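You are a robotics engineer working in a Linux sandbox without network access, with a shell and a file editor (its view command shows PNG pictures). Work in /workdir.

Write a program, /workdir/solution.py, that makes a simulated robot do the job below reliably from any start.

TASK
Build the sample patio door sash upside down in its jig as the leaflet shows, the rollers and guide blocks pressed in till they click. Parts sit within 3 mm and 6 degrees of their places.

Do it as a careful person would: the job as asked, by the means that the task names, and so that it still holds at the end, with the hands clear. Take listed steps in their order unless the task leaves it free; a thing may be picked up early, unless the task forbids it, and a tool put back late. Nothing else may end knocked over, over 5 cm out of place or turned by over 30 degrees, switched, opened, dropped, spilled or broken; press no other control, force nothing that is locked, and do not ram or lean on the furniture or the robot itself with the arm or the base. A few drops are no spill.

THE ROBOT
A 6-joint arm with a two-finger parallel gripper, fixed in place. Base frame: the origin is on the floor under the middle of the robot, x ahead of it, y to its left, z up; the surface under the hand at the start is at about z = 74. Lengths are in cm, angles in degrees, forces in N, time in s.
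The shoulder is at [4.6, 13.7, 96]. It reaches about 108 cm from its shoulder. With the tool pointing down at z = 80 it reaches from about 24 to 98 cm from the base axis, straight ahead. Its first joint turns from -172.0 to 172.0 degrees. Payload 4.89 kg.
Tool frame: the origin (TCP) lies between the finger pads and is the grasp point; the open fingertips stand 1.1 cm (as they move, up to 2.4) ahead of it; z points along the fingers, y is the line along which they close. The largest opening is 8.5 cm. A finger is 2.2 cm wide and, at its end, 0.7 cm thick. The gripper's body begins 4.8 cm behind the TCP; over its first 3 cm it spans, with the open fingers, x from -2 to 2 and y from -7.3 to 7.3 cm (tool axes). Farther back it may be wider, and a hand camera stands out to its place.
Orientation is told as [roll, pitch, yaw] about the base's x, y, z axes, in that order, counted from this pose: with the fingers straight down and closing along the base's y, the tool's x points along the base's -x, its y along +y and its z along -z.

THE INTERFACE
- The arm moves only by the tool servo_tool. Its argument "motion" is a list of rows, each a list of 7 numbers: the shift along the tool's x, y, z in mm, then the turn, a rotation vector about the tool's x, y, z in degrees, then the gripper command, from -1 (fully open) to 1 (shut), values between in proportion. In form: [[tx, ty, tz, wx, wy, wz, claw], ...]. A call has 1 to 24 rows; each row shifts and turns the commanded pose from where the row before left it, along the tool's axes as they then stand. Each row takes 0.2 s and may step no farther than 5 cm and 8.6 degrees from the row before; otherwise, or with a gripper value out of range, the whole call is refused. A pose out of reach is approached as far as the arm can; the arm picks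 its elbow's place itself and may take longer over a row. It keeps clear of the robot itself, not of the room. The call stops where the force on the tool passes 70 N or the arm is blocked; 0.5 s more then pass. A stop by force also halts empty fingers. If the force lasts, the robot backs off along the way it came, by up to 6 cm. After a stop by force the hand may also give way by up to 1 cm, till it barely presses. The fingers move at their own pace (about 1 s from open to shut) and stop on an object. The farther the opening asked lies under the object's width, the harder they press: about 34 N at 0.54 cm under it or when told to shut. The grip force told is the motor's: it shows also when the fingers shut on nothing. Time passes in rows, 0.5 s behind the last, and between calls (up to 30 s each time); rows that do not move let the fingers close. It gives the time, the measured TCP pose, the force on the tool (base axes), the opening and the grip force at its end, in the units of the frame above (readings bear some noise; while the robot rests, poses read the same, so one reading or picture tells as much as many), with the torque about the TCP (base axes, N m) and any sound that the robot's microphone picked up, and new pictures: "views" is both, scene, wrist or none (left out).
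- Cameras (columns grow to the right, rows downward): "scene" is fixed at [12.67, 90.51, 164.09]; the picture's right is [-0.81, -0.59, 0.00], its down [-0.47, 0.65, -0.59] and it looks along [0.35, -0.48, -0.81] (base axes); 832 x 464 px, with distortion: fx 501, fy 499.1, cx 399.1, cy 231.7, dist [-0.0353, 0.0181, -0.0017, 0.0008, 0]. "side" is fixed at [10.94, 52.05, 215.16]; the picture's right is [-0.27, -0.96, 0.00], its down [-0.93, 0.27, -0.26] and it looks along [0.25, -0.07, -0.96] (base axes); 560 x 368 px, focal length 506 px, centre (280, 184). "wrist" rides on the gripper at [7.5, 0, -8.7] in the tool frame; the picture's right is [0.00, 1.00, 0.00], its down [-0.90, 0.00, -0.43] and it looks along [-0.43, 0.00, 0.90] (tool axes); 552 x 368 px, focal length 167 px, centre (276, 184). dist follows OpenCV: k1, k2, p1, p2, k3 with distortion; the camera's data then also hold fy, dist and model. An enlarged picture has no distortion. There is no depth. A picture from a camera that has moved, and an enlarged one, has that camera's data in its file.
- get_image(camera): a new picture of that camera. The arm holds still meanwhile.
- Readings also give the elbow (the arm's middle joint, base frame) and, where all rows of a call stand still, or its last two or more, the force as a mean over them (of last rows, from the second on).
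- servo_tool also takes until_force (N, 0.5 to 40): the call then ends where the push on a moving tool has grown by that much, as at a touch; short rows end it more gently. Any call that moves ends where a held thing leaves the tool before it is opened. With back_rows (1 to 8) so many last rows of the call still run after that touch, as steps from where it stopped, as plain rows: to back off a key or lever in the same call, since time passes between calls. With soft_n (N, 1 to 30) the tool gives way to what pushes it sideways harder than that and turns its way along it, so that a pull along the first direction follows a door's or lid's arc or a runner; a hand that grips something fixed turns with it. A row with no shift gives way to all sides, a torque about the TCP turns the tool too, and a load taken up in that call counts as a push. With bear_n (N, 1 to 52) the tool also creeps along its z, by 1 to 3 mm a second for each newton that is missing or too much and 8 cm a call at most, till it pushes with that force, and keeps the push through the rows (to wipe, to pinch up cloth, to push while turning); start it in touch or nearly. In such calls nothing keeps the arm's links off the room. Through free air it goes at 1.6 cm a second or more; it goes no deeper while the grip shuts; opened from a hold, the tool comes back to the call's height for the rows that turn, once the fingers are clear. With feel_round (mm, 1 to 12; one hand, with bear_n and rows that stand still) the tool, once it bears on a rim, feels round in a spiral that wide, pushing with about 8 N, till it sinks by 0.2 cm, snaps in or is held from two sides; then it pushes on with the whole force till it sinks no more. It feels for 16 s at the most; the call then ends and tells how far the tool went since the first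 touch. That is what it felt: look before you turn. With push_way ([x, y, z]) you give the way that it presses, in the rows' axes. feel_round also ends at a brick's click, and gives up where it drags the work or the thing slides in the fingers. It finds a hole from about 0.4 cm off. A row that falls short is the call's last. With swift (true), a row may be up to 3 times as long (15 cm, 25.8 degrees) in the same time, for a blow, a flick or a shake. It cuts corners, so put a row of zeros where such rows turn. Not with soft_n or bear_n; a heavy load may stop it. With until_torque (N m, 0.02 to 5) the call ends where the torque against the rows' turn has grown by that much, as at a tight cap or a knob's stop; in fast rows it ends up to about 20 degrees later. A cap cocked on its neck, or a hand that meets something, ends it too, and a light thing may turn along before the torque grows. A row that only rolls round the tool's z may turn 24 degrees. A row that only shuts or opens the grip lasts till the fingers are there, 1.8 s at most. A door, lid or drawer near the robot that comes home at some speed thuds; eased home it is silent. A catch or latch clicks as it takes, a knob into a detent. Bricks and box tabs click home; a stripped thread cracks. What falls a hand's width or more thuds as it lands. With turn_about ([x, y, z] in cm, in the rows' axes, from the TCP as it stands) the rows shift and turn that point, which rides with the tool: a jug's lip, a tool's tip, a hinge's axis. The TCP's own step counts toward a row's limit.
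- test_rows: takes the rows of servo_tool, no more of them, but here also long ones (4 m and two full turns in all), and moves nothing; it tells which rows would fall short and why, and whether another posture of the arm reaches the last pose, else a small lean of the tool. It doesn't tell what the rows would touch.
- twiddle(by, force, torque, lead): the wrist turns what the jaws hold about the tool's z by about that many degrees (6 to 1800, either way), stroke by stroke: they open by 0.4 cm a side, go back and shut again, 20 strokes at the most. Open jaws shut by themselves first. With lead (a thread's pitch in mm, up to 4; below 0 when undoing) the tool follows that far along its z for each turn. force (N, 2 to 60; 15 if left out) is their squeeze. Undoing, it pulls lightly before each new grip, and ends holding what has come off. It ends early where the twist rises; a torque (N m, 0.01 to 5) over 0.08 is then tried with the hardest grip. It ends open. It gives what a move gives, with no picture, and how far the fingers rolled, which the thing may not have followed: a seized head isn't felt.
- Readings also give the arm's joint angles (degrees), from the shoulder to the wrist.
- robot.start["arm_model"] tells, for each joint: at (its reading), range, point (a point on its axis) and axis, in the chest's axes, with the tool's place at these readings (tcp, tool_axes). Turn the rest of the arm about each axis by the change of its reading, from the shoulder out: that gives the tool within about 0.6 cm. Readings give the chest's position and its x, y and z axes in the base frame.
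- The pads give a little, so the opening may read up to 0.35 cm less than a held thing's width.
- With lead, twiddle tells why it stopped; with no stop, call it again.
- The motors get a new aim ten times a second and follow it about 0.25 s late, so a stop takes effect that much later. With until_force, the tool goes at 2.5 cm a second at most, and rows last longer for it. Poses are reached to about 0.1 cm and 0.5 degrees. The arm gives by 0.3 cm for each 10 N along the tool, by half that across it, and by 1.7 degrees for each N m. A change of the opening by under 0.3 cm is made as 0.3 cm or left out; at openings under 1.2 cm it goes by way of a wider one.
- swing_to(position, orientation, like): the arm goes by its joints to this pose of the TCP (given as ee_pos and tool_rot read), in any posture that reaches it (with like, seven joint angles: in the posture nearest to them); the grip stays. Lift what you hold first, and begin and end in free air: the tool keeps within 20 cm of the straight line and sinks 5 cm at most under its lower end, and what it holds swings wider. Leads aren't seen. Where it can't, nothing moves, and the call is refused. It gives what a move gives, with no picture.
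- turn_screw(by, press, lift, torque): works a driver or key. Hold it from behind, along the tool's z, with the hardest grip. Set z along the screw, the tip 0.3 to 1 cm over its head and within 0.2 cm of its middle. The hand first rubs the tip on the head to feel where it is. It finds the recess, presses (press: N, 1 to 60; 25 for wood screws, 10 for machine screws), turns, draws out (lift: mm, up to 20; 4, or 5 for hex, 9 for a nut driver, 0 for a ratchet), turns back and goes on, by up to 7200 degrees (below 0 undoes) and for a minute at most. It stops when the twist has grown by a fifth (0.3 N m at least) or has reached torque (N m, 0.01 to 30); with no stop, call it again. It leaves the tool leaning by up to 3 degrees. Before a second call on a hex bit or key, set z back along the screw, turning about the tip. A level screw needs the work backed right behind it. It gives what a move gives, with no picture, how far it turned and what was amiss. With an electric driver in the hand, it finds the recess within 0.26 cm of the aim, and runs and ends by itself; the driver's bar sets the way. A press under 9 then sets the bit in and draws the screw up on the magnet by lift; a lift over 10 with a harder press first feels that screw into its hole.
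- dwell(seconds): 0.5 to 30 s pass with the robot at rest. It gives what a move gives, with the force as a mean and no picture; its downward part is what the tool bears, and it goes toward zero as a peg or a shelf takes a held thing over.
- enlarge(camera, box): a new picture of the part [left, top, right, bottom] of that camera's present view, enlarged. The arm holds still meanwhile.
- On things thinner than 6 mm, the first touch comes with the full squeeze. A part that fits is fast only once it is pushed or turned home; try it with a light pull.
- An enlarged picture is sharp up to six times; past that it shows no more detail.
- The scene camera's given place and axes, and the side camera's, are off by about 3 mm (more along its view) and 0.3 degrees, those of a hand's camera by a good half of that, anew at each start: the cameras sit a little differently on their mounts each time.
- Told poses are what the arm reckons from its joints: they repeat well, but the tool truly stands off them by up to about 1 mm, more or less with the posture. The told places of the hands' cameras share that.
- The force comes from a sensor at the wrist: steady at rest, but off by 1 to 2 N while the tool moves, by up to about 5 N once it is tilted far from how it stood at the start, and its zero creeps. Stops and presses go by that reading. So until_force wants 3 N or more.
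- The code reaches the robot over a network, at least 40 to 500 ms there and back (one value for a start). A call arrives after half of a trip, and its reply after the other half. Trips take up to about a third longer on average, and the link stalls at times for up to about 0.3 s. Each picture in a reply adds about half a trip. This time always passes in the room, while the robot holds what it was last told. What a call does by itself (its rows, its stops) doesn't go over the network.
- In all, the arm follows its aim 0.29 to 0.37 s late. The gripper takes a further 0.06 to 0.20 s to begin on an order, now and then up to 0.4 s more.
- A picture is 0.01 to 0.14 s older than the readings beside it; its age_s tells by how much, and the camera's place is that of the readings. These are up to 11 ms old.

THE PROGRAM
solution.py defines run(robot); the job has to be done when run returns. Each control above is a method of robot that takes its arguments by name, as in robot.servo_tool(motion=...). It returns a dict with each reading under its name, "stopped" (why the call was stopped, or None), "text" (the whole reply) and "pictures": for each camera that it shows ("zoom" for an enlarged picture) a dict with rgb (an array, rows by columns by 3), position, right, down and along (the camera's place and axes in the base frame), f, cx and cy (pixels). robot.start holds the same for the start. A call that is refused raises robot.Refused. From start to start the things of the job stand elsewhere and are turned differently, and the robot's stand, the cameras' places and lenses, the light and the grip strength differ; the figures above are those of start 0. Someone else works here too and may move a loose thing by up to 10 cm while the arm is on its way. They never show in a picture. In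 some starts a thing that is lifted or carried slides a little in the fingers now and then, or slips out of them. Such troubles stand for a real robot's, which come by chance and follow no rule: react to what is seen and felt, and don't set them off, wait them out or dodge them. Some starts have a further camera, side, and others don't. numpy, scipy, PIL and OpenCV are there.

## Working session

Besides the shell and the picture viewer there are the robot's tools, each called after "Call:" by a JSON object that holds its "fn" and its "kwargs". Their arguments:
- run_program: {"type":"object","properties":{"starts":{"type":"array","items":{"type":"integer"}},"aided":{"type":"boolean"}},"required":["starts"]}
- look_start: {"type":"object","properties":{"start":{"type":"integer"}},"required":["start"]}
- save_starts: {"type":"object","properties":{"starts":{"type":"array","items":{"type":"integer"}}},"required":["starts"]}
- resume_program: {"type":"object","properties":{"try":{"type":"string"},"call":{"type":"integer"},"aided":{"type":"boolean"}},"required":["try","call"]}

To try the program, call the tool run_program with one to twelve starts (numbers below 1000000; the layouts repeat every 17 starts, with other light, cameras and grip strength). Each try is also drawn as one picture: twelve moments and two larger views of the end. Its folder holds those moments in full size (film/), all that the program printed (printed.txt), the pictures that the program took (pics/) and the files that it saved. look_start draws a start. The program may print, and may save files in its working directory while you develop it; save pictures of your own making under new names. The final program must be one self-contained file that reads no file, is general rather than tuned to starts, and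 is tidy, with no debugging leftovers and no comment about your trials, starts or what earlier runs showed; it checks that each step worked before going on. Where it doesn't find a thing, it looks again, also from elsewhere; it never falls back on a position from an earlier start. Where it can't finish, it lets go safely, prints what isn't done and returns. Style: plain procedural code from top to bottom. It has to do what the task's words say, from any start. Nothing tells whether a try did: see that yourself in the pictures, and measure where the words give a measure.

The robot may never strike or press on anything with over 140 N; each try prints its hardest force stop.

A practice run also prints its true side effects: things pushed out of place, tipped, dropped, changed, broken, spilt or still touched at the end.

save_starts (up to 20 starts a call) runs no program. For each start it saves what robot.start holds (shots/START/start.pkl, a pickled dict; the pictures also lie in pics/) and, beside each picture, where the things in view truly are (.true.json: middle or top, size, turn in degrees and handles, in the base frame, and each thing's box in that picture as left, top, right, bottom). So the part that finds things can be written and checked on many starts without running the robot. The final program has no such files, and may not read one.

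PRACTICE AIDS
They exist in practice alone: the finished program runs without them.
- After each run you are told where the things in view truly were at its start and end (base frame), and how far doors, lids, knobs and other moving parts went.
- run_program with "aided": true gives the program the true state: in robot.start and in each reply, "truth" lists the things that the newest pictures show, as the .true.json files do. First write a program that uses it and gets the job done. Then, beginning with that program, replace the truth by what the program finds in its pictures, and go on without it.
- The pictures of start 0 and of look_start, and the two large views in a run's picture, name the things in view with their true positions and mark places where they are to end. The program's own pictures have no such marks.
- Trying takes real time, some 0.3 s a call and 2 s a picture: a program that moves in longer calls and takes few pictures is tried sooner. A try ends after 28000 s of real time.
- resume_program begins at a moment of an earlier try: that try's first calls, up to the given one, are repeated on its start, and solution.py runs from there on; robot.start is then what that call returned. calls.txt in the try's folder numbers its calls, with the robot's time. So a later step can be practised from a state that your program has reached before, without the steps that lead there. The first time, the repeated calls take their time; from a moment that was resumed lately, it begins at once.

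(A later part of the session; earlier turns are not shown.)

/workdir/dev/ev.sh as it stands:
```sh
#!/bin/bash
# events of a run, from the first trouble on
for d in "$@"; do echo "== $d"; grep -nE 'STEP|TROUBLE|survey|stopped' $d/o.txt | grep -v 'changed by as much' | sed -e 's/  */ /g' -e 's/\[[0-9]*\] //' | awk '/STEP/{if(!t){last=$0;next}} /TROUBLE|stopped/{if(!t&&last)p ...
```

```bash
cd /workdir && W=200 dev/ev.sh runs/027_start2[01]; grep -B7 'slipped' runs/027_start20/o.txt | sed -e 's/  */ /g' -e 's/\[[0-9]*\] //' | cut -c1-170; grep -h 'lean \|in place' runs/027_start2*/o.txt | cut -c1-150 | head -5; grep -h servo runs/027_start2[01]/o.txt | grep -v stopped | sed -E 's/.*\[ ?([0-9.]+) +([0-9.]+) *\] t.*/\1 \2/' | sort -k1 -n -r | head -3;  grep -h servo runs/027_start2[01]/o.txt | grep -v stopped | sed -E 's/.*\[ ?([0-9.]+) +([0-9.]+) *\] t.*/\1 \2/' | sort -k2 -n -r | head -3
```

```text
== runs/027_start20
315:STEP second roller roller 13.24 pick [80.51 12.23 76.47] [180. 0. -22.4] place [71.82 38.03 95.67] [-0.1 90. 0. ] 5.00 0.00 True
325:servo 24 [0.06 0.1 ] t554.1 [81.0, 18.82, 101.55] [-28.6, 14.4, 105.8] F[0.9, 0.1, -3.5] w0.68 stopped in row 24: the held thing left the tool; the commanded pose is now the measured on heard: thu
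326:TROUBLE the arm was stopped on its way
329:TROUBLE the roller slipped out of the fingers
344:survey: missing [] []
346:STEP second roller roller 13.24 pick [87.99 19.24 76.47] [180. -0. 44.7] place [71.82 38.03 95.67] [-0.1 90. 0. ] 5.00 0.00 True
356:servo 24 [0.08 0.16] t609.6 [80.23, 17.48, 103.89] [-0.1, 0.0, -135.7] F[0.2, 0.2, -0.5] w2.16 stopped in row 11: the held thing left the tool; the commanded pose is now the measured on heard: thu
357:TROUBLE the arm was stopped on its way
360:TROUBLE the roller slipped out of the fingers
376:survey: missing [] []
378:STEP second roller roller 15.89 pick [81.68 17.89 76.47] [180. 0. 47.5] place [71.82 38.03 95.67] [-0.1 90. 0. ] 5.00 0.00 True
416:STEP first guide block guide block 4.77 pick [59.95 15.88 77.38] [-180. 0. -91.1] place [73.65 22.64 97.18] [180. 0. -89.9] 2.20 0.00 True
451:STEP second guide block guide block 7.45 pick [67. 21.52 77.4 ] [ 180. 30. -169.9] place [73.61 41.37 97.2 ] [180. 30. -89.9] 2.20 0.00 True
315:STEP second roller roller 13.24 pick [80.51 12.23 76.47] [180. 0. -22.4] place [71.82 38.03 95.67] [-0.1 90. 0. ] 5.00 0.00 True
461:servo 24 [0.09 0.58] t788.8 [64.29, 25.66, 100.82] [-0.1, -30.2, 10.2] F[1.8, 0.5, -3.5] w0.0 stopped in row 9: the held thing left the tool; the commanded pose is now the measured one heard: thud
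462:TROUBLE the guide block slipped out of the fingers
477:survey: missing [] []
479:STEP second guide block dust seal 5.86 pick [91.78 24.22 77.84] [180. 15. -88.] place [85. 3.44 77.84] [-180. 15. -90.] 1.14 0 False
500:STEP second guide block dust seal 3.21 pick [85.01 3.87 77.61] [-180. 0. -90.] place [71. 4. 77.61] [-180. 0. -120.] 1.14 0 False
521:TROUBLE there is no way to take the second guide block
536:survey: missing [] []
538:TROUBLE there is no way to take the second guide block
551:survey: missing [] []
553:TROUBLE there is no way to take the second guide block
== runs/027_start21
servo 8 {'until_force': 8} [0.09 0.11] t544.1 [80.49, 12.31, 76.43] [-0.1, 0.0, 157.5] F[-0.5, 0.1, -0.2] w7.0 
servo 1 [0.09 0.11] t546.1 [80.48, 12.3, 76.41] [-0.1, 0.0, 157.5] F[-0.4, 0.0, 0.1] w4.99 
servo 2 [0.09 0.11] t547.3 [80.47, 12.31, 77.92] [-0.1, 0.0, 157.5] F[-0.1, 0.1, -1.3] w4.99 
servo 24 [0.06 0.1 ] t554.1 [81.0, 18.82, 101.55] [-28.6, 14.4, 105.8] F[0.9, 0.1, -3.5] w0.68 stopped in row 24: the held thing left the tool; the commanded pose is now 
TROUBLE the arm was stopped on its way
DUMP 254 trouble
servo 4 [0.1 0.19] t556.0 [78.95, 12.19, 92.02] [-18.3, 8.9, 101.5] F[1.1, -0.1, -2.5] w0.0 
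TROUBLE the roller slipped out of the fingers
--
servo 8 {'until_force': 8} [0.1 0.18] t602.7 [87.96, 19.33, 76.48] [0.2, 0.1, -135.7] F[-0.1, 0.0, -0.3] w7.03 
servo 1 [0.12 0.18] t604.9 [87.96, 19.34, 76.51] [0.2, 0.1, -135.7] F[-0.2, 0.2, 0.3] w4.99 
servo 2 [0.11 0.18] t606.1 [87.97, 19.33, 78.02] [0.2, 0.1, -135.7] F[0.0, -0.1, -1.4] w4.99 
servo 24 [0.08 0.16] t609.6 [80.23, 17.48, 103.89] [-0.1, 0.0, -135.7] F[0.2, 0.2, -0.5] w2.16 stopped in row 11: the held thing left the tool; the commanded pose is now 
TROUBLE the arm was stopped on its way
DUMP 282 trouble
servo 21 [0.08 0.52] t614.8 [78.43, 9.37, 89.91] [-0.1, 0.4, -22.6] F[-0.1, 0.4, -0.1] w0.0 
TROUBLE the roller slipped out of the fingers
--
servo 3 [0.15 0.33] t779.0 [65.05, 21.28, 80.76] [0.2, -29.8, 9.8] F[1.6, 0.3, -3.1] w4.15 
look guide block [68.13 21.73 75.07] [ 0. 0. 10.1] [30. 1. 2. -3. 3. 1.] 0.63 92 shift [0.09 0.02] ERR [ 0.13 -0.07 -0.03] yaw 10.1/-170.0 tilt 0.0/0
servo 3 [0.08 0.21] t780.8 [65.16, 21.26, 80.89] [-0.1, -30.2, 10.2] F[1.2, 0.5, -3.5] w4.15 
servo 8 {'until_force': 8} [0.1 0.21] t783.2 [67.14, 21.63, 77.43] [-0.1, -30.2, 10.2] F[1.0, 0.5, -3.1] w4.15 
servo 1 [0.08 0.21] t784.9 [67.12, 21.62, 77.42] [-0.1, -30.2, 10.2] F[0.6, 0.4, -3.1] w2.21 
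servo 2 [0.08 0.21] t786.1 [67.14, 21.61, 78.91] [-0.1, -30.2, 10.2] F[1.7, 0.4, -3.5] w2.21 
servo 24 [0.09 0.58] t788.8 [64.29, 25.66, 100.82] [-0.1, -30.2, 10.2] F[1.8, 0.5, -3.5] w0.0 stopped in row 9: the held thing left the tool; the commanded pose is now th
TROUBLE the guide block slipped out of the fingers
[57] lean [0.06 0.12] [ 494.21  -18.26   30.64 -106.15  -23.7 ] ERR [ 0.05 -0.06  0.03] yaw 90.1/-90.0 tilt 0.1/0
[62] lean [0.05 0.11] [ 542.66  -26.51   94.32 -107.57  -18.59] ERR [ 0.05 -0.06  0.02] yaw 90.1/-90.0 tilt 0.1/0
[72] lean [0.07 0.13] [ 459.07  -79.59  -27.46 -136.98  -28.03] ERR [ 0.05 -0.07  0.03] yaw 90.1/-90.0 tilt 0.1/0
[77] lean [0.06 0.22] [ 421.62  -77.16  -44.29 -103.74  -17.76] ERR [ 0.06 -0.07  0.02] yaw 90.1/-90.0 tilt 0.2/0
[79] lean [0.07 0.01] [ 411.44  -60.13  -38.02 -130.49  -31.48] ERR [ 0.04 -0.07  0.03] yaw 90.1/-90.0 tilt 0.0/0
0.52 0.81
0.48 0.75
0.35 0.17
0.52 0.81
0.3 0.78
0.48 0.75
```

```bash
cd /workdir && wc -l src/*.py dev/*.py && cat src/a_geometry.py src/a_parts.py
```

```text
   144 src/a_geometry.py
    84 src/a_parts.py
   217 src/b_arm.py
   165 src/c_vision.py
   314 src/d_survey.py
   206 src/e_grasp.py
   444 src/f_task.py
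    45 dev/base.py
    80 dev/base2.py
    16 dev/bench0.py
     9 dev/build.py
    91 dev/fitlib.py
    52 dev/hooks.py
    49 dev/lib.py
    12 dev/m_a.py
    28 dev/m_b.py
    10 dev/m_c.py
    10 dev/m_cal.py
    39 dev/m_common.py
    12 dev/m_d.py
     4 dev/m_survey.py
    12 dev/mont.py
    41 dev/ortho.py
     4 dev/t1.py
    30 dev/t2.py
    21 dev/t3.py
     9 dev/t4.py
    13 dev/t5.py
    17 dev/t6.py
    20 dev/t7.py
    23 dev/t8.py
    15 dev/t9.py
  2236 total
"""Builds the sample patio door sash upside down in its jig.

Lengths are in cm, angles in degrees. A pose is a 4 x 4 matrix. A box is a pose whose
axes are scaled by the box's half sizes.
"""
import functools
import itertools
from types import SimpleNamespace as Record

import cv2
import numpy as np
from numpy.linalg import inv, norm
from scipy.ndimage import gaussian_filter1d
from scipy.spatial.transform import Rotation

robot = None
arm = Record()
world = Record()


class Trouble(Exception):
    """A step did not go as planned."""


# ---------------------------------------------------------------- geometry

def frame(position=(0, 0, 0), turn=(0, 0, 0)):
    pose = np.eye(4)
    pose[:3, :3] = cv2.Rodrigues(np.radians(turn))[0]
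    pose[:3, 3] = position
    return pose


def turned(x=0, y=0, z=0):
    return frame(turn=(x, y, z))


def raised(pose, height):
    return frame((0, 0, height)) @ pose


def apply(pose, points):
    return np.asarray(points, float) @ pose[:3, :3].T + pose[:3, 3]


def unit(vectors):
    return vectors / np.maximum(norm(vectors, axis=-1, keepdims=True), 1e-9)


def turn_of(pose):
    return Rotation.from_matrix(pose[:3, :3]).as_rotvec(degrees=True)


def apart(a, b):
    """Distance and angle between two poses."""
    return np.array([norm(a[:3, 3] - b[:3, 3]), norm(turn_of(inv(a) @ b))])


def level(pose, height):
    """A pose stood upright at a height, with the heading of its x."""
    return frame((*pose[:2, 3], height), (0, 0, np.degrees(np.arctan2(pose[1, 0], pose[0, 0]))))


def box(x, y, z):
    low, high = np.array([x, y, z], float).T
    return frame((low + high) / 2) * [*np.abs(high - low) / 2, 1]


def extent(boxes):
    return np.abs(boxes[..., :3, 0]) + np.abs(boxes[..., :3, 1]) + np.abs(boxes[..., :3, 2])


def lowest(boxes):
    return (boxes[..., 2, 3] - extent(boxes)[..., 2]).min(-1)


def clearance(groups, obstacles, enough=4.0):
    """The least gap between each group of boxes and the obstacles, by separating axes."""
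    least = np.full(len(groups), float(enough))
    middles, reaches = groups[..., :3, 3].transpose(2, 0, 1), extent(groups).transpose(2, 0, 1) + enough
    lows, highs = middles - reaches, middles + reaches
    for obstacle, half in zip(obstacles, extent(obstacles)):
        low, high = (obstacle[:3, 3] + sign * half for sign in (-1, 1))
        near = (lows[2] < high[2]) & (lows[1] < high[1]) & (highs[1] > low[1]) & (lows[0] < high[0]) & (highs[0] > low[0])
        group, member = np.nonzero(near & (highs[2] > low[2]))
        if not len(group):
            continue
        size = norm(obstacle[:3, :3], axis=0)
        local = (inv(obstacle / [*size, 1]) @ groups[group, member])[:, :3].transpose(2, 1, 0)
        edges, offset = local[:3], local[3]
        crossed = [np.array([0 * e[0], e[2], -e[1]]) for e in edges] + [np.array([e[2], 0 * e[0], -e[0]]) for e in edges]
        axes = np.array([*np.eye(3)[:, :, None] + 0 * offset, *edges, *crossed, *[np.array([e[1], -e[0], 0 * e[0]]) for e in edges]])
        spans = np.abs(np.einsum('akn,ekn->ean', axes, local))
        lengths = np.sqrt(np.einsum('akn,akn->an', axes, axes))
        gaps = (spans[3] - spans[0] - spans[1] - spans[2] - np.einsum('akn,k->an', np.abs(axes), size) - 1e-6) / (lengths + 1e-12)
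        np.minimum.at(least, group, gaps.max(0))
    return least


# ---------------------------------------------------------------- shapes
# A shape has edges (two ends and the normals of the two faces that meet there)
# and convex solids (sets of half spaces) that hide what lies behind them.

def rectangle(half_x, half_y, x=0):
    return np.array([[half_x, half_y], [-half_x, half_y], [-half_x, -half_y], [half_x, -half_y]]) + [x, 0]


def loft(*levels):
    """The convex solid through outlines that are given as (height, outline) from below."""
    rings = [np.c_[outline, np.full(len(outline), z)] for z, outline in levels]
    sides = [unit(np.cross(np.roll(a, -1, 0) - a, b - a)) for a, b in zip(rings, rings[1:])]
    up = np.tile([0, 0, 1.0], (len(rings[0]), 1))
    faces = [-up, *sides, up]
    edges = [np.stack([r, np.roll(r, -1, 0), faces[i], faces[i + 1]], 1) for i, r in enumerate(rings)]
    edges += [np.stack([a, b, n, np.roll(n, 1, 0)], 1) for a, b, n in zip(rings, rings[1:], sides)]
    normals = np.vstack([*sides, -up[:1], up[:1]])
    return Record(edges=np.vstack(edges), solids=[np.c_[normals, (normals @ np.vstack(rings).T).max(1)]])


def prism(outline, bottom, top):
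    return loft((bottom, outline), (top, outline))


def rim(outline, z):
    """The outline of an opening in the face at height z, which looks away from the middle."""
    ring = np.c_[outline, np.full(len(outline), z)]
    normal = np.tile([0, 0, np.sign(z)], (len(ring), 1))
    return Record(edges=np.stack([ring, np.roll(ring, -1, 0), normal, normal], 1), solids=[])


def join(*shapes):
    return Record(edges=np.vstack([s.edges for s in shapes]), solids=[h for s in shapes for h in s.solids])


def moved(shape, pose):
    edges = shape.edges @ pose[:3, :3].T
    edges[:, :2] += pose[:3, 3]
    return Record(edges=edges, solids=[h * [1, 1, 1, -1] @ inv(pose) * [1, 1, 1, -1] for h in shape.solids])


def solid_of(some_box):
    axes = unit(some_box[:3, :3].T)
    normals = np.vstack([axes, -axes])
    return np.c_[normals, normals @ some_box[:3, 3] + np.tile(norm(some_box[:3, :3], axis=0), 2)]


# ---------------------------------------------------------------- the things of the job
# A part's frame lies in its middle, with z up as it stands in the jig.

HALF_TURN = [turned(z=0), turned(z=180)]
QUARTER_TURNS = [turned(z=90 * k) for k in range(4)]
CUBE_TURNS = [frame(turn=turn) for turn in Rotation.create_group('O').as_rotvec(degrees=True)]
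SOCKET = 9.9
ROLLER_POCKET = 5.5
HOLDER_FLOOR = 0.8


def kind_of(name, size, shape, colour, alike, boxes=None, bulk=None, opaque=None):
    """alike are the turns that leave a thing looking the same; bulk is the box that has its colour."""
    half = np.array(size) / 2
    whole = box(*zip(-half, half))
    return Record(name=name, half=half, shape=shape, colour=colour, alike=alike,
                  boxes=np.array(boxes or [whole]), bulk=whole if bulk is None else bulk, opaque=opaque or boxes or [whole])


def rail_shape(half_height, *openings):
    sockets = [rectangle(0.83, 0.83, x) for x in (-SOCKET, SOCKET)] + [rectangle(8.83, 0.36)]
    grooved = -half_height if openings else half_height
    return join(prism(rectangle(11.5, 1.3), -half_height, half_height),
                *[rim(outline, grooved) for outline in sockets], *[rim(outline, half_height) for outline in openings])


def stile_shape():
    notch = [[1.6, -0.365], [1.1, -0.365], [1.1, 0.365], [1.6, 0.365]]
    shape = join(prism(np.vstack([rectangle(1.6, 1.3), notch]), -6, 6), *[rim(rectangle(0.83, 0.83), z) for z in (-6, 6)])
    shape.solids = prism(rectangle(1.6, 1.3), -6, 6).solids
    return shape


def pane_shape():
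    shape = join(prism(rectangle(8.7, 6.7), -0.3, 0.3), *[rim(rectangle(7.9, 5.9), z) for z in (-0.3, 0.3)])
    shape.solids = []
    return moved(shape, turned(x=90))


def roller_shape():
    angles = np.radians(np.arange(0, 360, 15))
    wheel = prism(1.7 * np.c_[np.cos(angles), np.sin(angles)], -0.36, 0.36)
    wheel.edges = wheel.edges[:2 * len(angles)]
    body = loft((-1.85, rectangle(2.36, 0.56)), (-1.63, rectangle(2.51, 0.71)), (0.5, rectangle(2.51, 0.71)))
    return join(body, moved(wheel, frame((0, 0, 0.15), (90, 0, 0))))


def jig_shape():
    def block(half_x, half_y, x, y):
        return moved(loft((0.8, rectangle(half_x, half_y)), (2.15, rectangle(half_x, half_y)),
                          (2.45, rectangle(half_x - 0.2, half_y - 0.2))), frame((x, y, 0)))
    return join(prism(rectangle(14, 4.45), 0, 0.8), *[block(0.71, 2.7, 12.29 * x, 0) for x in (-1, 1)],
                *[block(2.5, 0.7, 8.835 * x, 2.05 * y) for x in (-1, 1) for y in (-1, 1)])


HEAD_RAIL = kind_of('head rail', (23, 2.6, 3.2), rail_shape(1.6), 'dark', HALF_TURN)
ROLLER_RAIL = kind_of('roller rail', (23, 2.6, 4.4), rail_shape(
    2.2, rectangle(1.83, 0.73), *[rectangle(0.71, 0.71, x) for x in (-SOCKET, SOCKET)],
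    *[rectangle(2.53, 0.73, x) for x in (-ROLLER_POCKET, ROLLER_POCKET)]), 'dark', HALF_TURN)
PEG = kind_of('corner peg', (1.6, 1.6, 5), loft(
    (-2.5, rectangle(0.64, 0.64)), (-2.22, rectangle(0.8, 0.8)), (2.22, rectangle(0.8, 0.8)), (2.5, rectangle(0.64, 0.64))),
    'white', QUARTER_TURNS + [turn @ turned(x=180) for turn in QUARTER_TURNS])
STILE = kind_of('stile', (3.2, 2.6, 12), stile_shape(), 'dark', [turned(), turned(x=180)])
PANE = kind_of('pane', (17.4, 0.6, 13.4), pane_shape(), 'dark', HALF_TURN + [turn @ turned(x=180) for turn in HALF_TURN],
               opaque=[turn @ bar for turn in (turned(), turned(y=180))
                       for bar in (box((-8.7, 8.7), (-0.3, 0.3), (5.9, 6.7)), box((7.9, 8.7), (-0.3, 0.3), (-6.7, 6.7)))])
ROLLER = kind_of('roller', (5, 1.4, 3.7), roller_shape(), 'silver', HALF_TURN,
                 bulk=box((-2.5, 2.5), (-0.7, 0.7), (-1.85, 0.5)))
GUIDE = kind_of('guide block', (2.2, 2.2, 2.2), join(prism(rectangle(0.68, 0.68), -1.1, 0.1), loft(
    (0.1, rectangle(1.1, 1.1)), (0.87, rectangle(1.1, 1.1)), (1.1, rectangle(0.97, 0.97)))), 'dark', QUARTER_TURNS)
SEAL = kind_of('dust seal', (3.6, 1.4, 2.4), join(
    prism(rectangle(1.8, 0.7), -1.2, 0), prism(rectangle(1.67, 0.57), 0, 1.15)), 'grey', HALF_TURN)
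JIG_BOXES = [box((-14, 14), (-4.45, 4.45), (0, 0.8)), box((6.3, 13), (-2.75, 2.75), (0, 2.45)),
             box((-13, -6.3), (-2.75, 2.75), (0, 2.45))]
JIG = kind_of('jig', (28, 8.9, 0), jig_shape(), 'wood', HALF_TURN, JIG_BOXES, JIG_BOXES[0])
HOLDER_BOXES = [box((-7, 7), (-3, 3), (0, 0.8)), box((-6, 6), (-1.8, 1.8), (0, 3))]
HOLDER = kind_of('pane holder', (14, 6, 0), join(prism(rectangle(7, 3), 0, 0.8), *[
    prism(rectangle(6, 0.7) + [0, y], 0.8, 3) for y in (-1.1, 1.1)]), 'wood', HALF_TURN, HOLDER_BOXES, HOLDER_BOXES[0])
LEAFLET = kind_of('leaflet', (0, 42, 0), moved(prism(rectangle(0.1, 21, 0.1), 0, 30.7), turned(y=16)), 'silver', [turned()],
                  [turned(y=16) @ b for b in (box((0, 0.6), (-21, 21), (0, 30.7)), box((0, 12), (-10, 10), (0, 26)))])
STOCK = [(JIG, 1), (HOLDER, 1), (HEAD_RAIL, 1), (ROLLER_RAIL, 1), (PANE, 1), (STILE, 2),
         (PEG, 4), (ROLLER, 2), (GUIDE, 2), (SEAL, 1)]
```

```bash
cd /workdir && cat src/b_arm.py
```

```text
# ---------------------------------------------------------------- the arm's geometry

POINTING_DOWN = turned(y=180)
UPPER_ARM, FOREARM, WRIST_ASIDE, WRIST_AHEAD, HAND_LENGTH = 42.5, 39.2, 13.35, 10.0, 24.2
JOINT_LOW = np.array([-165, -90, 14, -60, 25, -170])
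JOINT_HIGH = np.array([165, 105, 158, 265, 155, 170])
FULL_OPENING = 8.52


def spin(axis, angles):
    a, b = {'x': (1, 2), 'y': (2, 0), 'z': (0, 1)}[axis]
    poses = np.tile(np.eye(4), (len(angles), 1, 1))
    poses[:, a, a] = poses[:, b, b] = np.cos(np.radians(angles))
    poses[:, b, a] = np.sin(np.radians(angles))
    poses[:, a, b] = -poses[:, b, a]
    return poses


def link_frames(joints):
    """Frames of forearm, first wrist link, second wrist link and tool for rows of joint angles."""
    j = np.atleast_2d(joints).T
    elbow = frame(arm.shoulder) @ spin('z', j[0]) @ spin('y', j[1]) @ frame((0, 0, UPPER_ARM)) @ spin('y', j[2])
    first = elbow @ frame((0, 0, FOREARM)) @ spin('y', -j[3])
    second = first @ frame((WRIST_AHEAD, WRIST_ASIDE, 0)) @ spin('x', 90 - j[4])
    tool = second @ spin('z', -j[5]) @ frame((0, 0, -HAND_LENGTH)) @ POINTING_DOWN
    return elbow, first, second, tool


def joints_for(poses):
    """Joint angles for tool poses, with the elbow up, and whether each pose is in reach."""
    poses = np.reshape(poses, (-1, 4, 4))
    wrist = poses[:, :3, 3] - HAND_LENGTH * poses[:, :3, 2] - arm.shoulder
    radius = np.sqrt(np.maximum((wrist[:, :2] ** 2).sum(1) - WRIST_ASIDE ** 2, 1))
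    pan = np.degrees(np.arctan2(wrist[:, 1], wrist[:, 0]) - np.arctan2(WRIST_ASIDE, radius))
    rest = spin('z', -pan) @ poses @ POINTING_DOWN
    pitch = np.arctan2(rest[:, 0, 2], rest[:, 2, 2])
    roll = np.arcsin(np.clip(-rest[:, 1, 2], -1, 1))
    twist = np.arctan2(rest[:, 1, 0], rest[:, 1, 1])
    out, up = radius - WRIST_AHEAD * np.cos(pitch), wrist[:, 2] + WRIST_AHEAD * np.sin(pitch)
    bend = np.arccos(np.clip((out ** 2 + up ** 2 - UPPER_ARM ** 2 - FOREARM ** 2) / (2 * UPPER_ARM * FOREARM), -1, 1))
    lean = np.arctan2(out, up) - np.arctan2(FOREARM * np.sin(bend), UPPER_ARM + FOREARM * np.cos(bend))
    joints = np.c_[pan, np.degrees(np.c_[lean, bend, lean + bend - pitch, np.pi / 2 - roll, -twist])]
    return joints, ((joints > JOINT_LOW) & (joints < JOINT_HIGH)).all(1)


def fingertip(opening):
    """How far the fingertips stand ahead of the TCP."""
    return np.sqrt(5.715 ** 2 - (opening / 2 - 0.55) ** 2) - 3.27


@functools.lru_cache(None)
def hand_boxes(opening):
    tip, half = fingertip(opening), opening / 2
    boxes = [box((-2, 2), np.array([-1, 1]) * max(half + 3.2, 6.6), (-10, tip - 6.2)),
             box((-3.9, 3.9), (-4.3, 4.3), (-16, -6.8)),
             box((3, 10.5), (-2, 2), (-14.5, -8.2)),
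             box((-7, -3), (-2.5, 2.5), (-14, -6.8))]
    for side in (-1, 1):
        boxes += [box((-1.1, 1.1), side * (half + np.array([0, 0.8])), (tip - 1.9, tip)),
                  box((-1.3, 1.3), side * (half + np.array([0, 1.6])), (tip - 3.6, tip - 1.9)),
                  box((-2, 2), side * (half + np.array([0, 3.1])), (tip - 6.2, tip - 3.6))]
    return np.array(boxes)


def arm_boxes(joints, carried):
    """The boxes of the arm's outer links and of what rides on the tool, for rows of joint angles."""
    elbow, first, second, tool = link_frames(joints)
    thick = np.array([-4.2, 4.2])
    links = [elbow @ box(thick, (-4.2, 5), (0, FOREARM + 4.2)),
             elbow @ box((-6, 6), (-6, 19), (-6, 12)),
             first @ box(thick, (-6, WRIST_ASIDE + 4.2), thick),
             first @ box((-6, WRIST_AHEAD + 4.2), WRIST_ASIDE + thick, thick),
             second @ box(thick, thick, (-10, 6))]
    return np.concatenate([np.stack(links, 1), tool[:, None] @ carried], 1)


def carried_boxes():
    hand = hand_boxes(arm.opening)
    return np.concatenate([hand, arm.hold @ arm.load.kind.boxes]) if arm.load else hand


def others(*ignored):
    return [thing for thing in world.things if not any(thing is other for other in ignored)]


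def obstacles(*ignored):
    return np.concatenate([world.keep_out] + [t.pose @ t.kind.boxes for t in others(arm.load, *ignored)])


# ---------------------------------------------------------------- moving

def told_pose(reply):
    pose = frame(reply['ee_pos'])
    pose[:3, :3] = Rotation.from_euler('xyz', reply['tool_rot'], degrees=True).as_matrix()
    return pose @ POINTING_DOWN


def line(start, end, step):
    """Poses from start to end, at most step apart and within the turn that a row allows."""
    distance, angle = apart(start, end)
    count = int(max(1, np.ceil(distance / step), np.ceil(angle / 8)))
    change = inv(start) @ end
    return [start @ frame(change[:3, 3] * k / count, turn_of(change) * k / count) for k in range(1, count + 1)]


def send(poses, options):
    """One call of the arm, with a row for each pose. Keeps track of where the tool is told to be."""
    rows, aims = [], [arm.aim]
    for pose in poses:
        change = inv(aims[-1]) @ pose
        shift, turn = np.round(change[:3, 3], 2), np.round(turn_of(change), 1)
        rows.append([float(v) for v in (*shift * 10, *turn, arm.claw)])
        aims.append(aims[-1] @ frame(shift, turn))
    arm.reply = robot.servo_tool(motion=rows, **options)
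    arm.opening, arm.aim, told = arm.reply['gripper_width'], aims[-1], told_pose(arm.reply)
    arm.snapped |= any(sound in str(arm.reply.get('heard')) for sound in ('snap', 'click'))
    if arm.reply['stopped']:
        passed = [pose for a, b in zip(aims, aims[1:]) for pose in [a, *line(a, b, 0.1)]]
        nearest = min(passed, key=lambda pose: apart(pose, told) @ [1, 0.1])
        arm.aim = nearest if (apart(nearest, told) < (0.5, 2)).all() else told
    note('  servo', len(rows), options or '', apart(arm.aim, told), brief(arm.reply))  #DEV
    return aims


def follow(poses, **options):
    """Leads the tool through the poses. Tells whether it came to the last."""
    for first in range(0, len(poses), 24):
        aims = send(poses[first:first + 24], options)
        if arm.load and arm.opening < 0.3:
            world.things = others(arm.load)
            name, arm.load = arm.load.kind.name, None
            raise Trouble(f'the {name} slipped out of the fingers')
        if arm.reply['stopped']:
            return False
        if (apart(arm.aim, told_pose(arm.reply)) > (1.2, 4)).any():
            send(aims[-2:-10:-1], {})
            raise Trouble('something is in the way of the arm')
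    return True


def move(*poses, step=2.0, **options):
    """Moves along straight lines."""
    return follow([p for a, b in zip((arm.aim, *poses), poses) for p in line(a, b, step)], **options)


def set_opening(opening):
    arm.claw = float(np.clip(1 - 2 * opening / FULL_OPENING, -1, 1))
    follow([arm.aim])


def settle(pose):
    """Goes to a pose with a last step that is large enough for the arm to follow it exactly."""
    return move(raised(pose, 0.35) @ turned(z=1.5), pose, pose, step=0.9)


def sweep(a, b, step):
    """Joint angles from a to b, so close that the tool moves about step from one to the next."""
    coarse = link_frames(np.linspace(a, b, 5))[3]
    shifts, turns = zip(*map(apart, coarse, coarse[1:]))
    return np.linspace(a, b, 1 + int(max(1, np.ceil(4 * max(max(shifts) / step, max(turns) / (1.8 * step))))))


def route(start, goal, carried, around):
    """Joint angles at the corners of a clear way between two tool poses, or None."""
    def room(joints):
        boxes = arm_boxes(joints, carried)
        return np.minimum(clearance(boxes, around), lowest(boxes) - world.top)

    def above(pose):
        inward = unit((arm.shoulder - pose[:3, 3]) * [1, 1, 0])
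        shifts = [inward * back + [0, 0, up] for back in (0, 8, 20) for up in (0, 2, 5, 9, 14, 19, 26, 36)]
        shifts += [inward * 3 + [0, side, up] for side in (-5, 5) for up in (3, 10, 22)]
        joints, reached = joints_for([frame(shift) @ pose for shift in shifts])
        return joints[reached | (np.arange(len(joints)) == 0)]

    starts, ends = above(start), above(goal)
    nodes = np.vstack([starts, ends])
    places, free = link_frames(nodes)[3][:, :3, 3], room(nodes)
    last = len(starts)
    known = {}

    def clear(a, b, margin):
        if (a, b) not in known:
            joints = sweep(nodes[a], nodes[b], 1.5)
            known[a, b] = room(joints), link_frames(joints)[3][:, :3, 3]
        gaps, spots = known[a, b]
        near_ends = [min(free[end], margin) - 0.3 + 0.15 * norm(spots - places[end], axis=1) for end in (0, last)]
        return (gaps >= np.minimum(margin, np.minimum(*near_ends))).all()

    ways = [(0, a, b, last) for a in range(last) for b in range(last, len(nodes))]
    over_edge = np.maximum(8 - BENCH_DEPTH / 2 - apply(inv(world.bench), places)[:, 0], 0) * (len(carried) > len(hand_boxes(0)))
    ways.sort(key=lambda way: norm(np.diff(places[list(way)], axis=0), axis=1).sum() + 5 * over_edge[list(way)].sum())
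    for margin in (3.0, 1.5, 0.7, 0.15):
        for way in ways:
            legs = [(a, b) for a, b in zip(way, way[1:]) if a != b]
            if all(clear(a, b, margin) for a, b in sorted(legs, key=lambda leg: leg not in known)):
                return [nodes[0]] + [nodes[b] for _, b in legs]
    return None


def travel(goal):
    """Goes to a pose along a clear way; slowly and by feel where it is tight or leads down among the things."""
    carried, around = carried_boxes(), obstacles()
    corners = route(arm.aim, goal, carried, around)
    if corners is None:
        raise Trouble('no clear way for the arm')
    legs = [sweep(a, b, 3 if arm.load else 4.2) for a, b in zip(corners, corners[1:])]
    joints = np.vstack([corners[0]] + [rows for leg in legs for rows in (leg[1:], leg[-1])])
    boxes = arm_boxes(joints, carried)
    heights = lowest(boxes) - world.top
    wary = (clearance(boxes, around)[1:] < 1.2) | ((heights[1:] < 13) & (np.diff(heights) < -0.3))
    poses = zip(link_frames(joints[1:])[3], wary | np.r_[False, wary[:-1]])
    for slowly, stretch in itertools.groupby(poses, key=lambda item: item[1]):
        if not follow([pose for pose, _ in stretch], **(dict(until_force=12) if slowly else {})):
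            raise Trouble('the arm was stopped on its way')
```

```bash
cd /workdir && cat src/c_vision.py
```

```text
# ---------------------------------------------------------------- pictures

NOMINAL_MOUNT = frame((7.5, 0, -8.75), (0, -25.5, 0)) @ turned(z=90)


def view_of(picture, on_hand):
    """A picture with its camera. For the hand's camera it also holds where the tool was."""
    told = frame(picture['position'])
    told[:3, :3] = Rotation.from_matrix(np.array([picture[k] for k in ('right', 'down', 'along')]).T).as_matrix()
    return Record(image=picture['rgb'].astype('f4'), told=told, on_hand=on_hand,
                  focal=np.array([picture['f'], picture.get('fy', picture['f'])]),
                  centre=np.array([picture['cx'], picture['cy']]) - 0.5, dist=picture.get('dist'),
                  tool=told @ inv(NOMINAL_MOUNT), opening=arm.opening)


def camera_of(view):
    return view.told @ (arm.mount_error if view.on_hand else world.scene_error)


def project(view, points, camera=None):
    camera = camera_of(view) if camera is None else camera
    local = (points - camera[:3, 3]) @ camera[:3, :3]
    flat = local[..., :2] / np.maximum(local[..., 2:], 1e-3)
    if view.dist is not None:
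        r2 = (flat ** 2).sum(-1, keepdims=True)
        flat = flat * (1 + view.dist[0] * r2 + view.dist[1] * r2 ** 2)
    return flat * view.focal + view.centre


def sample(image, pixels, outside=np.nan):
    pixels = pixels.astype('f4')
    return cv2.remap(image, pixels[..., 0], pixels[..., 1], cv2.INTER_LINEAR, borderValue=(outside,) * 4)


def photo(zoom=1.75, middle=None):
    """An enlarged picture from the hand's camera, around a point or of all ahead of the fingers."""
    whole = arm.whole_view
    size = 2 * (whole.centre + 0.5)
    half = size / zoom / 2
    pixel = np.array([size[0] / 2, 0])
    if middle is not None:
        pixel = project(whole, np.asarray(middle), arm.aim @ NOMINAL_MOUNT)
    pixel = np.clip(pixel, half, size - half)
    reply = robot.enlarge(camera='wrist', box=[int(v) for v in (*pixel - half, *pixel + half)])
    view = view_of(reply['pictures']['zoom'], True)
    if arm.load:
        arm.load.pose = view.tool @ arm.hold
    return view


# ---------------------------------------------------------------- fitting shapes to edges

def hidden(points, eye, solids):
    covered = np.zeros(len(points), bool)
    for solid in solids:
        if not len(points) or ((np.vstack([points, eye]) @ solid[:, :3].T).min(0) > solid[:, 3]).any():
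            continue
        here, there = points @ solid[:, :3].T - solid[:, 3], solid[:, :3] @ eye - solid[:, 3]
        cross = here / np.where(np.abs(here - there) < 1e-9, 1e-9, here - there)
        enter = np.where(here > 0, np.where(there > 0, 2, cross), 0).max(1)
        leave = np.where((here <= 0) & (there > 0), cross, 1).min(1)
        covered |= enter < leave
    return covered


def blockers(view, *ignored):
    """The solids that may hide something in a view: the fingers and the other things."""
    boxes = [view.tool @ b for b in hand_boxes(view.opening)[4:]] if view.on_hand else []
    boxes += [t.pose @ b for t in others(*ignored) for b in t.kind.opaque]
    return np.array([solid_of(b) for b in boxes]).reshape(-1, 6, 4)


def edge_profiles(view, camera, shape, pose, reach, solids):
    """Spots on the visible edges of a shape, and the picture's contrast across each, within reach."""
    eye = apply(inv(pose), camera[:3, 3])
    scale = view.focal[0] / max((pose[:3, 3] - camera[:3, 3]) @ camera[:3, 2], 5)
    start, end, face, other_face = shape.edges.transpose(1, 0, 2)
    counts = np.maximum(1, np.round(norm(end - start, axis=1) * scale / 7)).astype(int)
    edge = np.repeat(np.arange(len(counts)), counts)
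    piece = (end - start)[edge] / counts[edge, None]
    spots = start[edge] + piece * (np.arange(len(edge)) - np.repeat(np.cumsum(counts) - counts, counts) + 0.5)[:, None]
    rays = unit(eye - spots)
    pixels = project(view, apply(pose, spots), camera)
    along = project(view, apply(pose, spots + 0.4 * piece), camera) - pixels
    seen = np.maximum((rays * face[edge]).sum(1), (rays * other_face[edge]).sum(1)) > 0.03
    seen &= ((pixels > 4) & (pixels < np.array(view.image.shape[1::-1]) - 5)).all(1) & (norm(along, axis=1) > 0.6)
    outside = (spots + 0.02 * (face + other_face)[edge])[seen]
    seen[seen] = ~hidden(outside, eye, shape.solids) & ~hidden(apply(pose, outside), camera[:3, 3], solids)
    if not seen.any():
        return None
    pixels, along = pixels[seen], along[seen]
    across = unit(along)[:, ::-1] * [1, -1]
    reach = max(reach * scale, 1.5)
    offsets = np.arange(-np.ceil(reach) - 3, np.ceil(reach) + 3.1, 0.5)
    strip = (pixels[:, None, None] + offsets[:, None, None] * across[:, None, None]
             + np.linspace(-1, 1, 5)[:, None] * along[:, None, None])
    strip = np.clip(strip, 0, np.array(view.image.shape[1::-1]) - 1.01).reshape(len(pixels), -1, 2)
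    colours = sample(view.image, strip, 0).reshape(len(pixels), -1, 5, 3).mean(2)
    contrast = 2 * norm(gaussian_filter1d(colours, 1.6, axis=1, order=1), axis=2)
    return Record(spots=spots[seen], pixels=pixels, across=across, offsets=offsets, contrast=contrast, reach=reach)


def match_edges(view, camera, shape, pose, reach, solids):
    """Adds to the profiles where the nearest clear edge of the picture lies, and how sure that is."""
    found = edge_profiles(view, camera, shape, pose, reach, solids)
    if found is None:
        return None
    contrast, offsets = found.contrast, found.offsets[1:-1]
    peaks = (contrast[:, 1:-1] >= contrast[:, :-2]) & (contrast[:, 1:-1] > contrast[:, 2:]) & (np.abs(offsets) <= found.reach)
    scores = peaks * contrast[:, 1:-1] ** 0.6 * np.exp(-1.2 * (offsets / found.reach) ** 2)
    best, rows = scores.argmax(1), np.arange(len(scores))
    before, peak, after = (contrast[rows, best + k] for k in range(3))
    offset = offsets[best] + 0.25 * (before - after) / np.minimum(before - 2 * peak + after, -1e-6)
    found.weight = (scores.max(1) > 0) * peak ** 2 / (peak ** 2 + 5 ** 2)
    found.pixels = found.pixels + np.where(found.weight > 0, offset, 0)[:, None] * found.across
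    return found


def fit_edges(layout, spread, reaches, guess=0):
    """Finds the values that make shapes fit the edges in pictures.

    layout(values) lists (view, camera, shape, pose, hiding solids); spread is how far each
    value may be from zero. Gives the values, and for each spot on the edges how well it then fits.
    """
    spread = np.array(spread, float)
    values = np.zeros(len(spread)) + guess
    for reach in reaches:
        matches = [match_edges(*item[:4], reach, item[4]) for item in layout(values)]
        if not any(matches):
            return values, np.zeros(1)

        def misses(trial):
            return np.concatenate([((project(view, apply(pose, m.spots), camera) - m.pixels) * m.across).sum(1)
                                   for (view, camera, _, pose, _), m in zip(layout(trial), matches) if m])

        sure = np.concatenate([m.weight for m in matches if m])
        tolerance = np.concatenate([np.full(len(m.weight), max(0.2 * m.reach, 0.5)) for m in matches if m])
        miss = misses(values)
        slopes = np.stack([(misses(values + 1e-3 * d) - miss) / 1e-3 for d in np.eye(len(values))], 1)
        change = 0 * values
        for widen in (4, 3, 2, 1, 1, 1, 1):
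            weight = sure / (1 + ((miss + slopes @ change) / (widen * tolerance)) ** 2)
            change = -np.linalg.solve(slopes.T @ (slopes * weight[:, None]) + np.diag(spread ** -2),
                                      slopes.T @ (weight * miss) + values / spread ** 2)
        values = values + change
    return values, sure * np.exp(-(miss + slopes @ change) ** 2 / 2)


def fit_pose(thing, pose, views, spread, reaches, pivot=None):
    """Refines the pose of a thing; spread is its freedom along and about the axes of the pivot or the room."""
    pivot = frame(pose[:3, 3]) if pivot is None else pivot
    solids = [blockers(view, thing) for view in views]
    free = np.nonzero(spread)[0]

    def placed(values):
        full = np.zeros(6)
        full[free] = values
        return pivot @ frame(full[:3], full[3:]) @ inv(pivot) @ pose

    values, fits = fit_edges(
        lambda values: [(v, camera_of(v), thing.kind.shape, placed(values), s) for v, s in zip(views, solids)],
        np.array(spread)[free], reaches)
    return Record(pose=placed(values), quality=fits.mean(), evidence=(fits - 0.3).sum(), count=len(fits))
```

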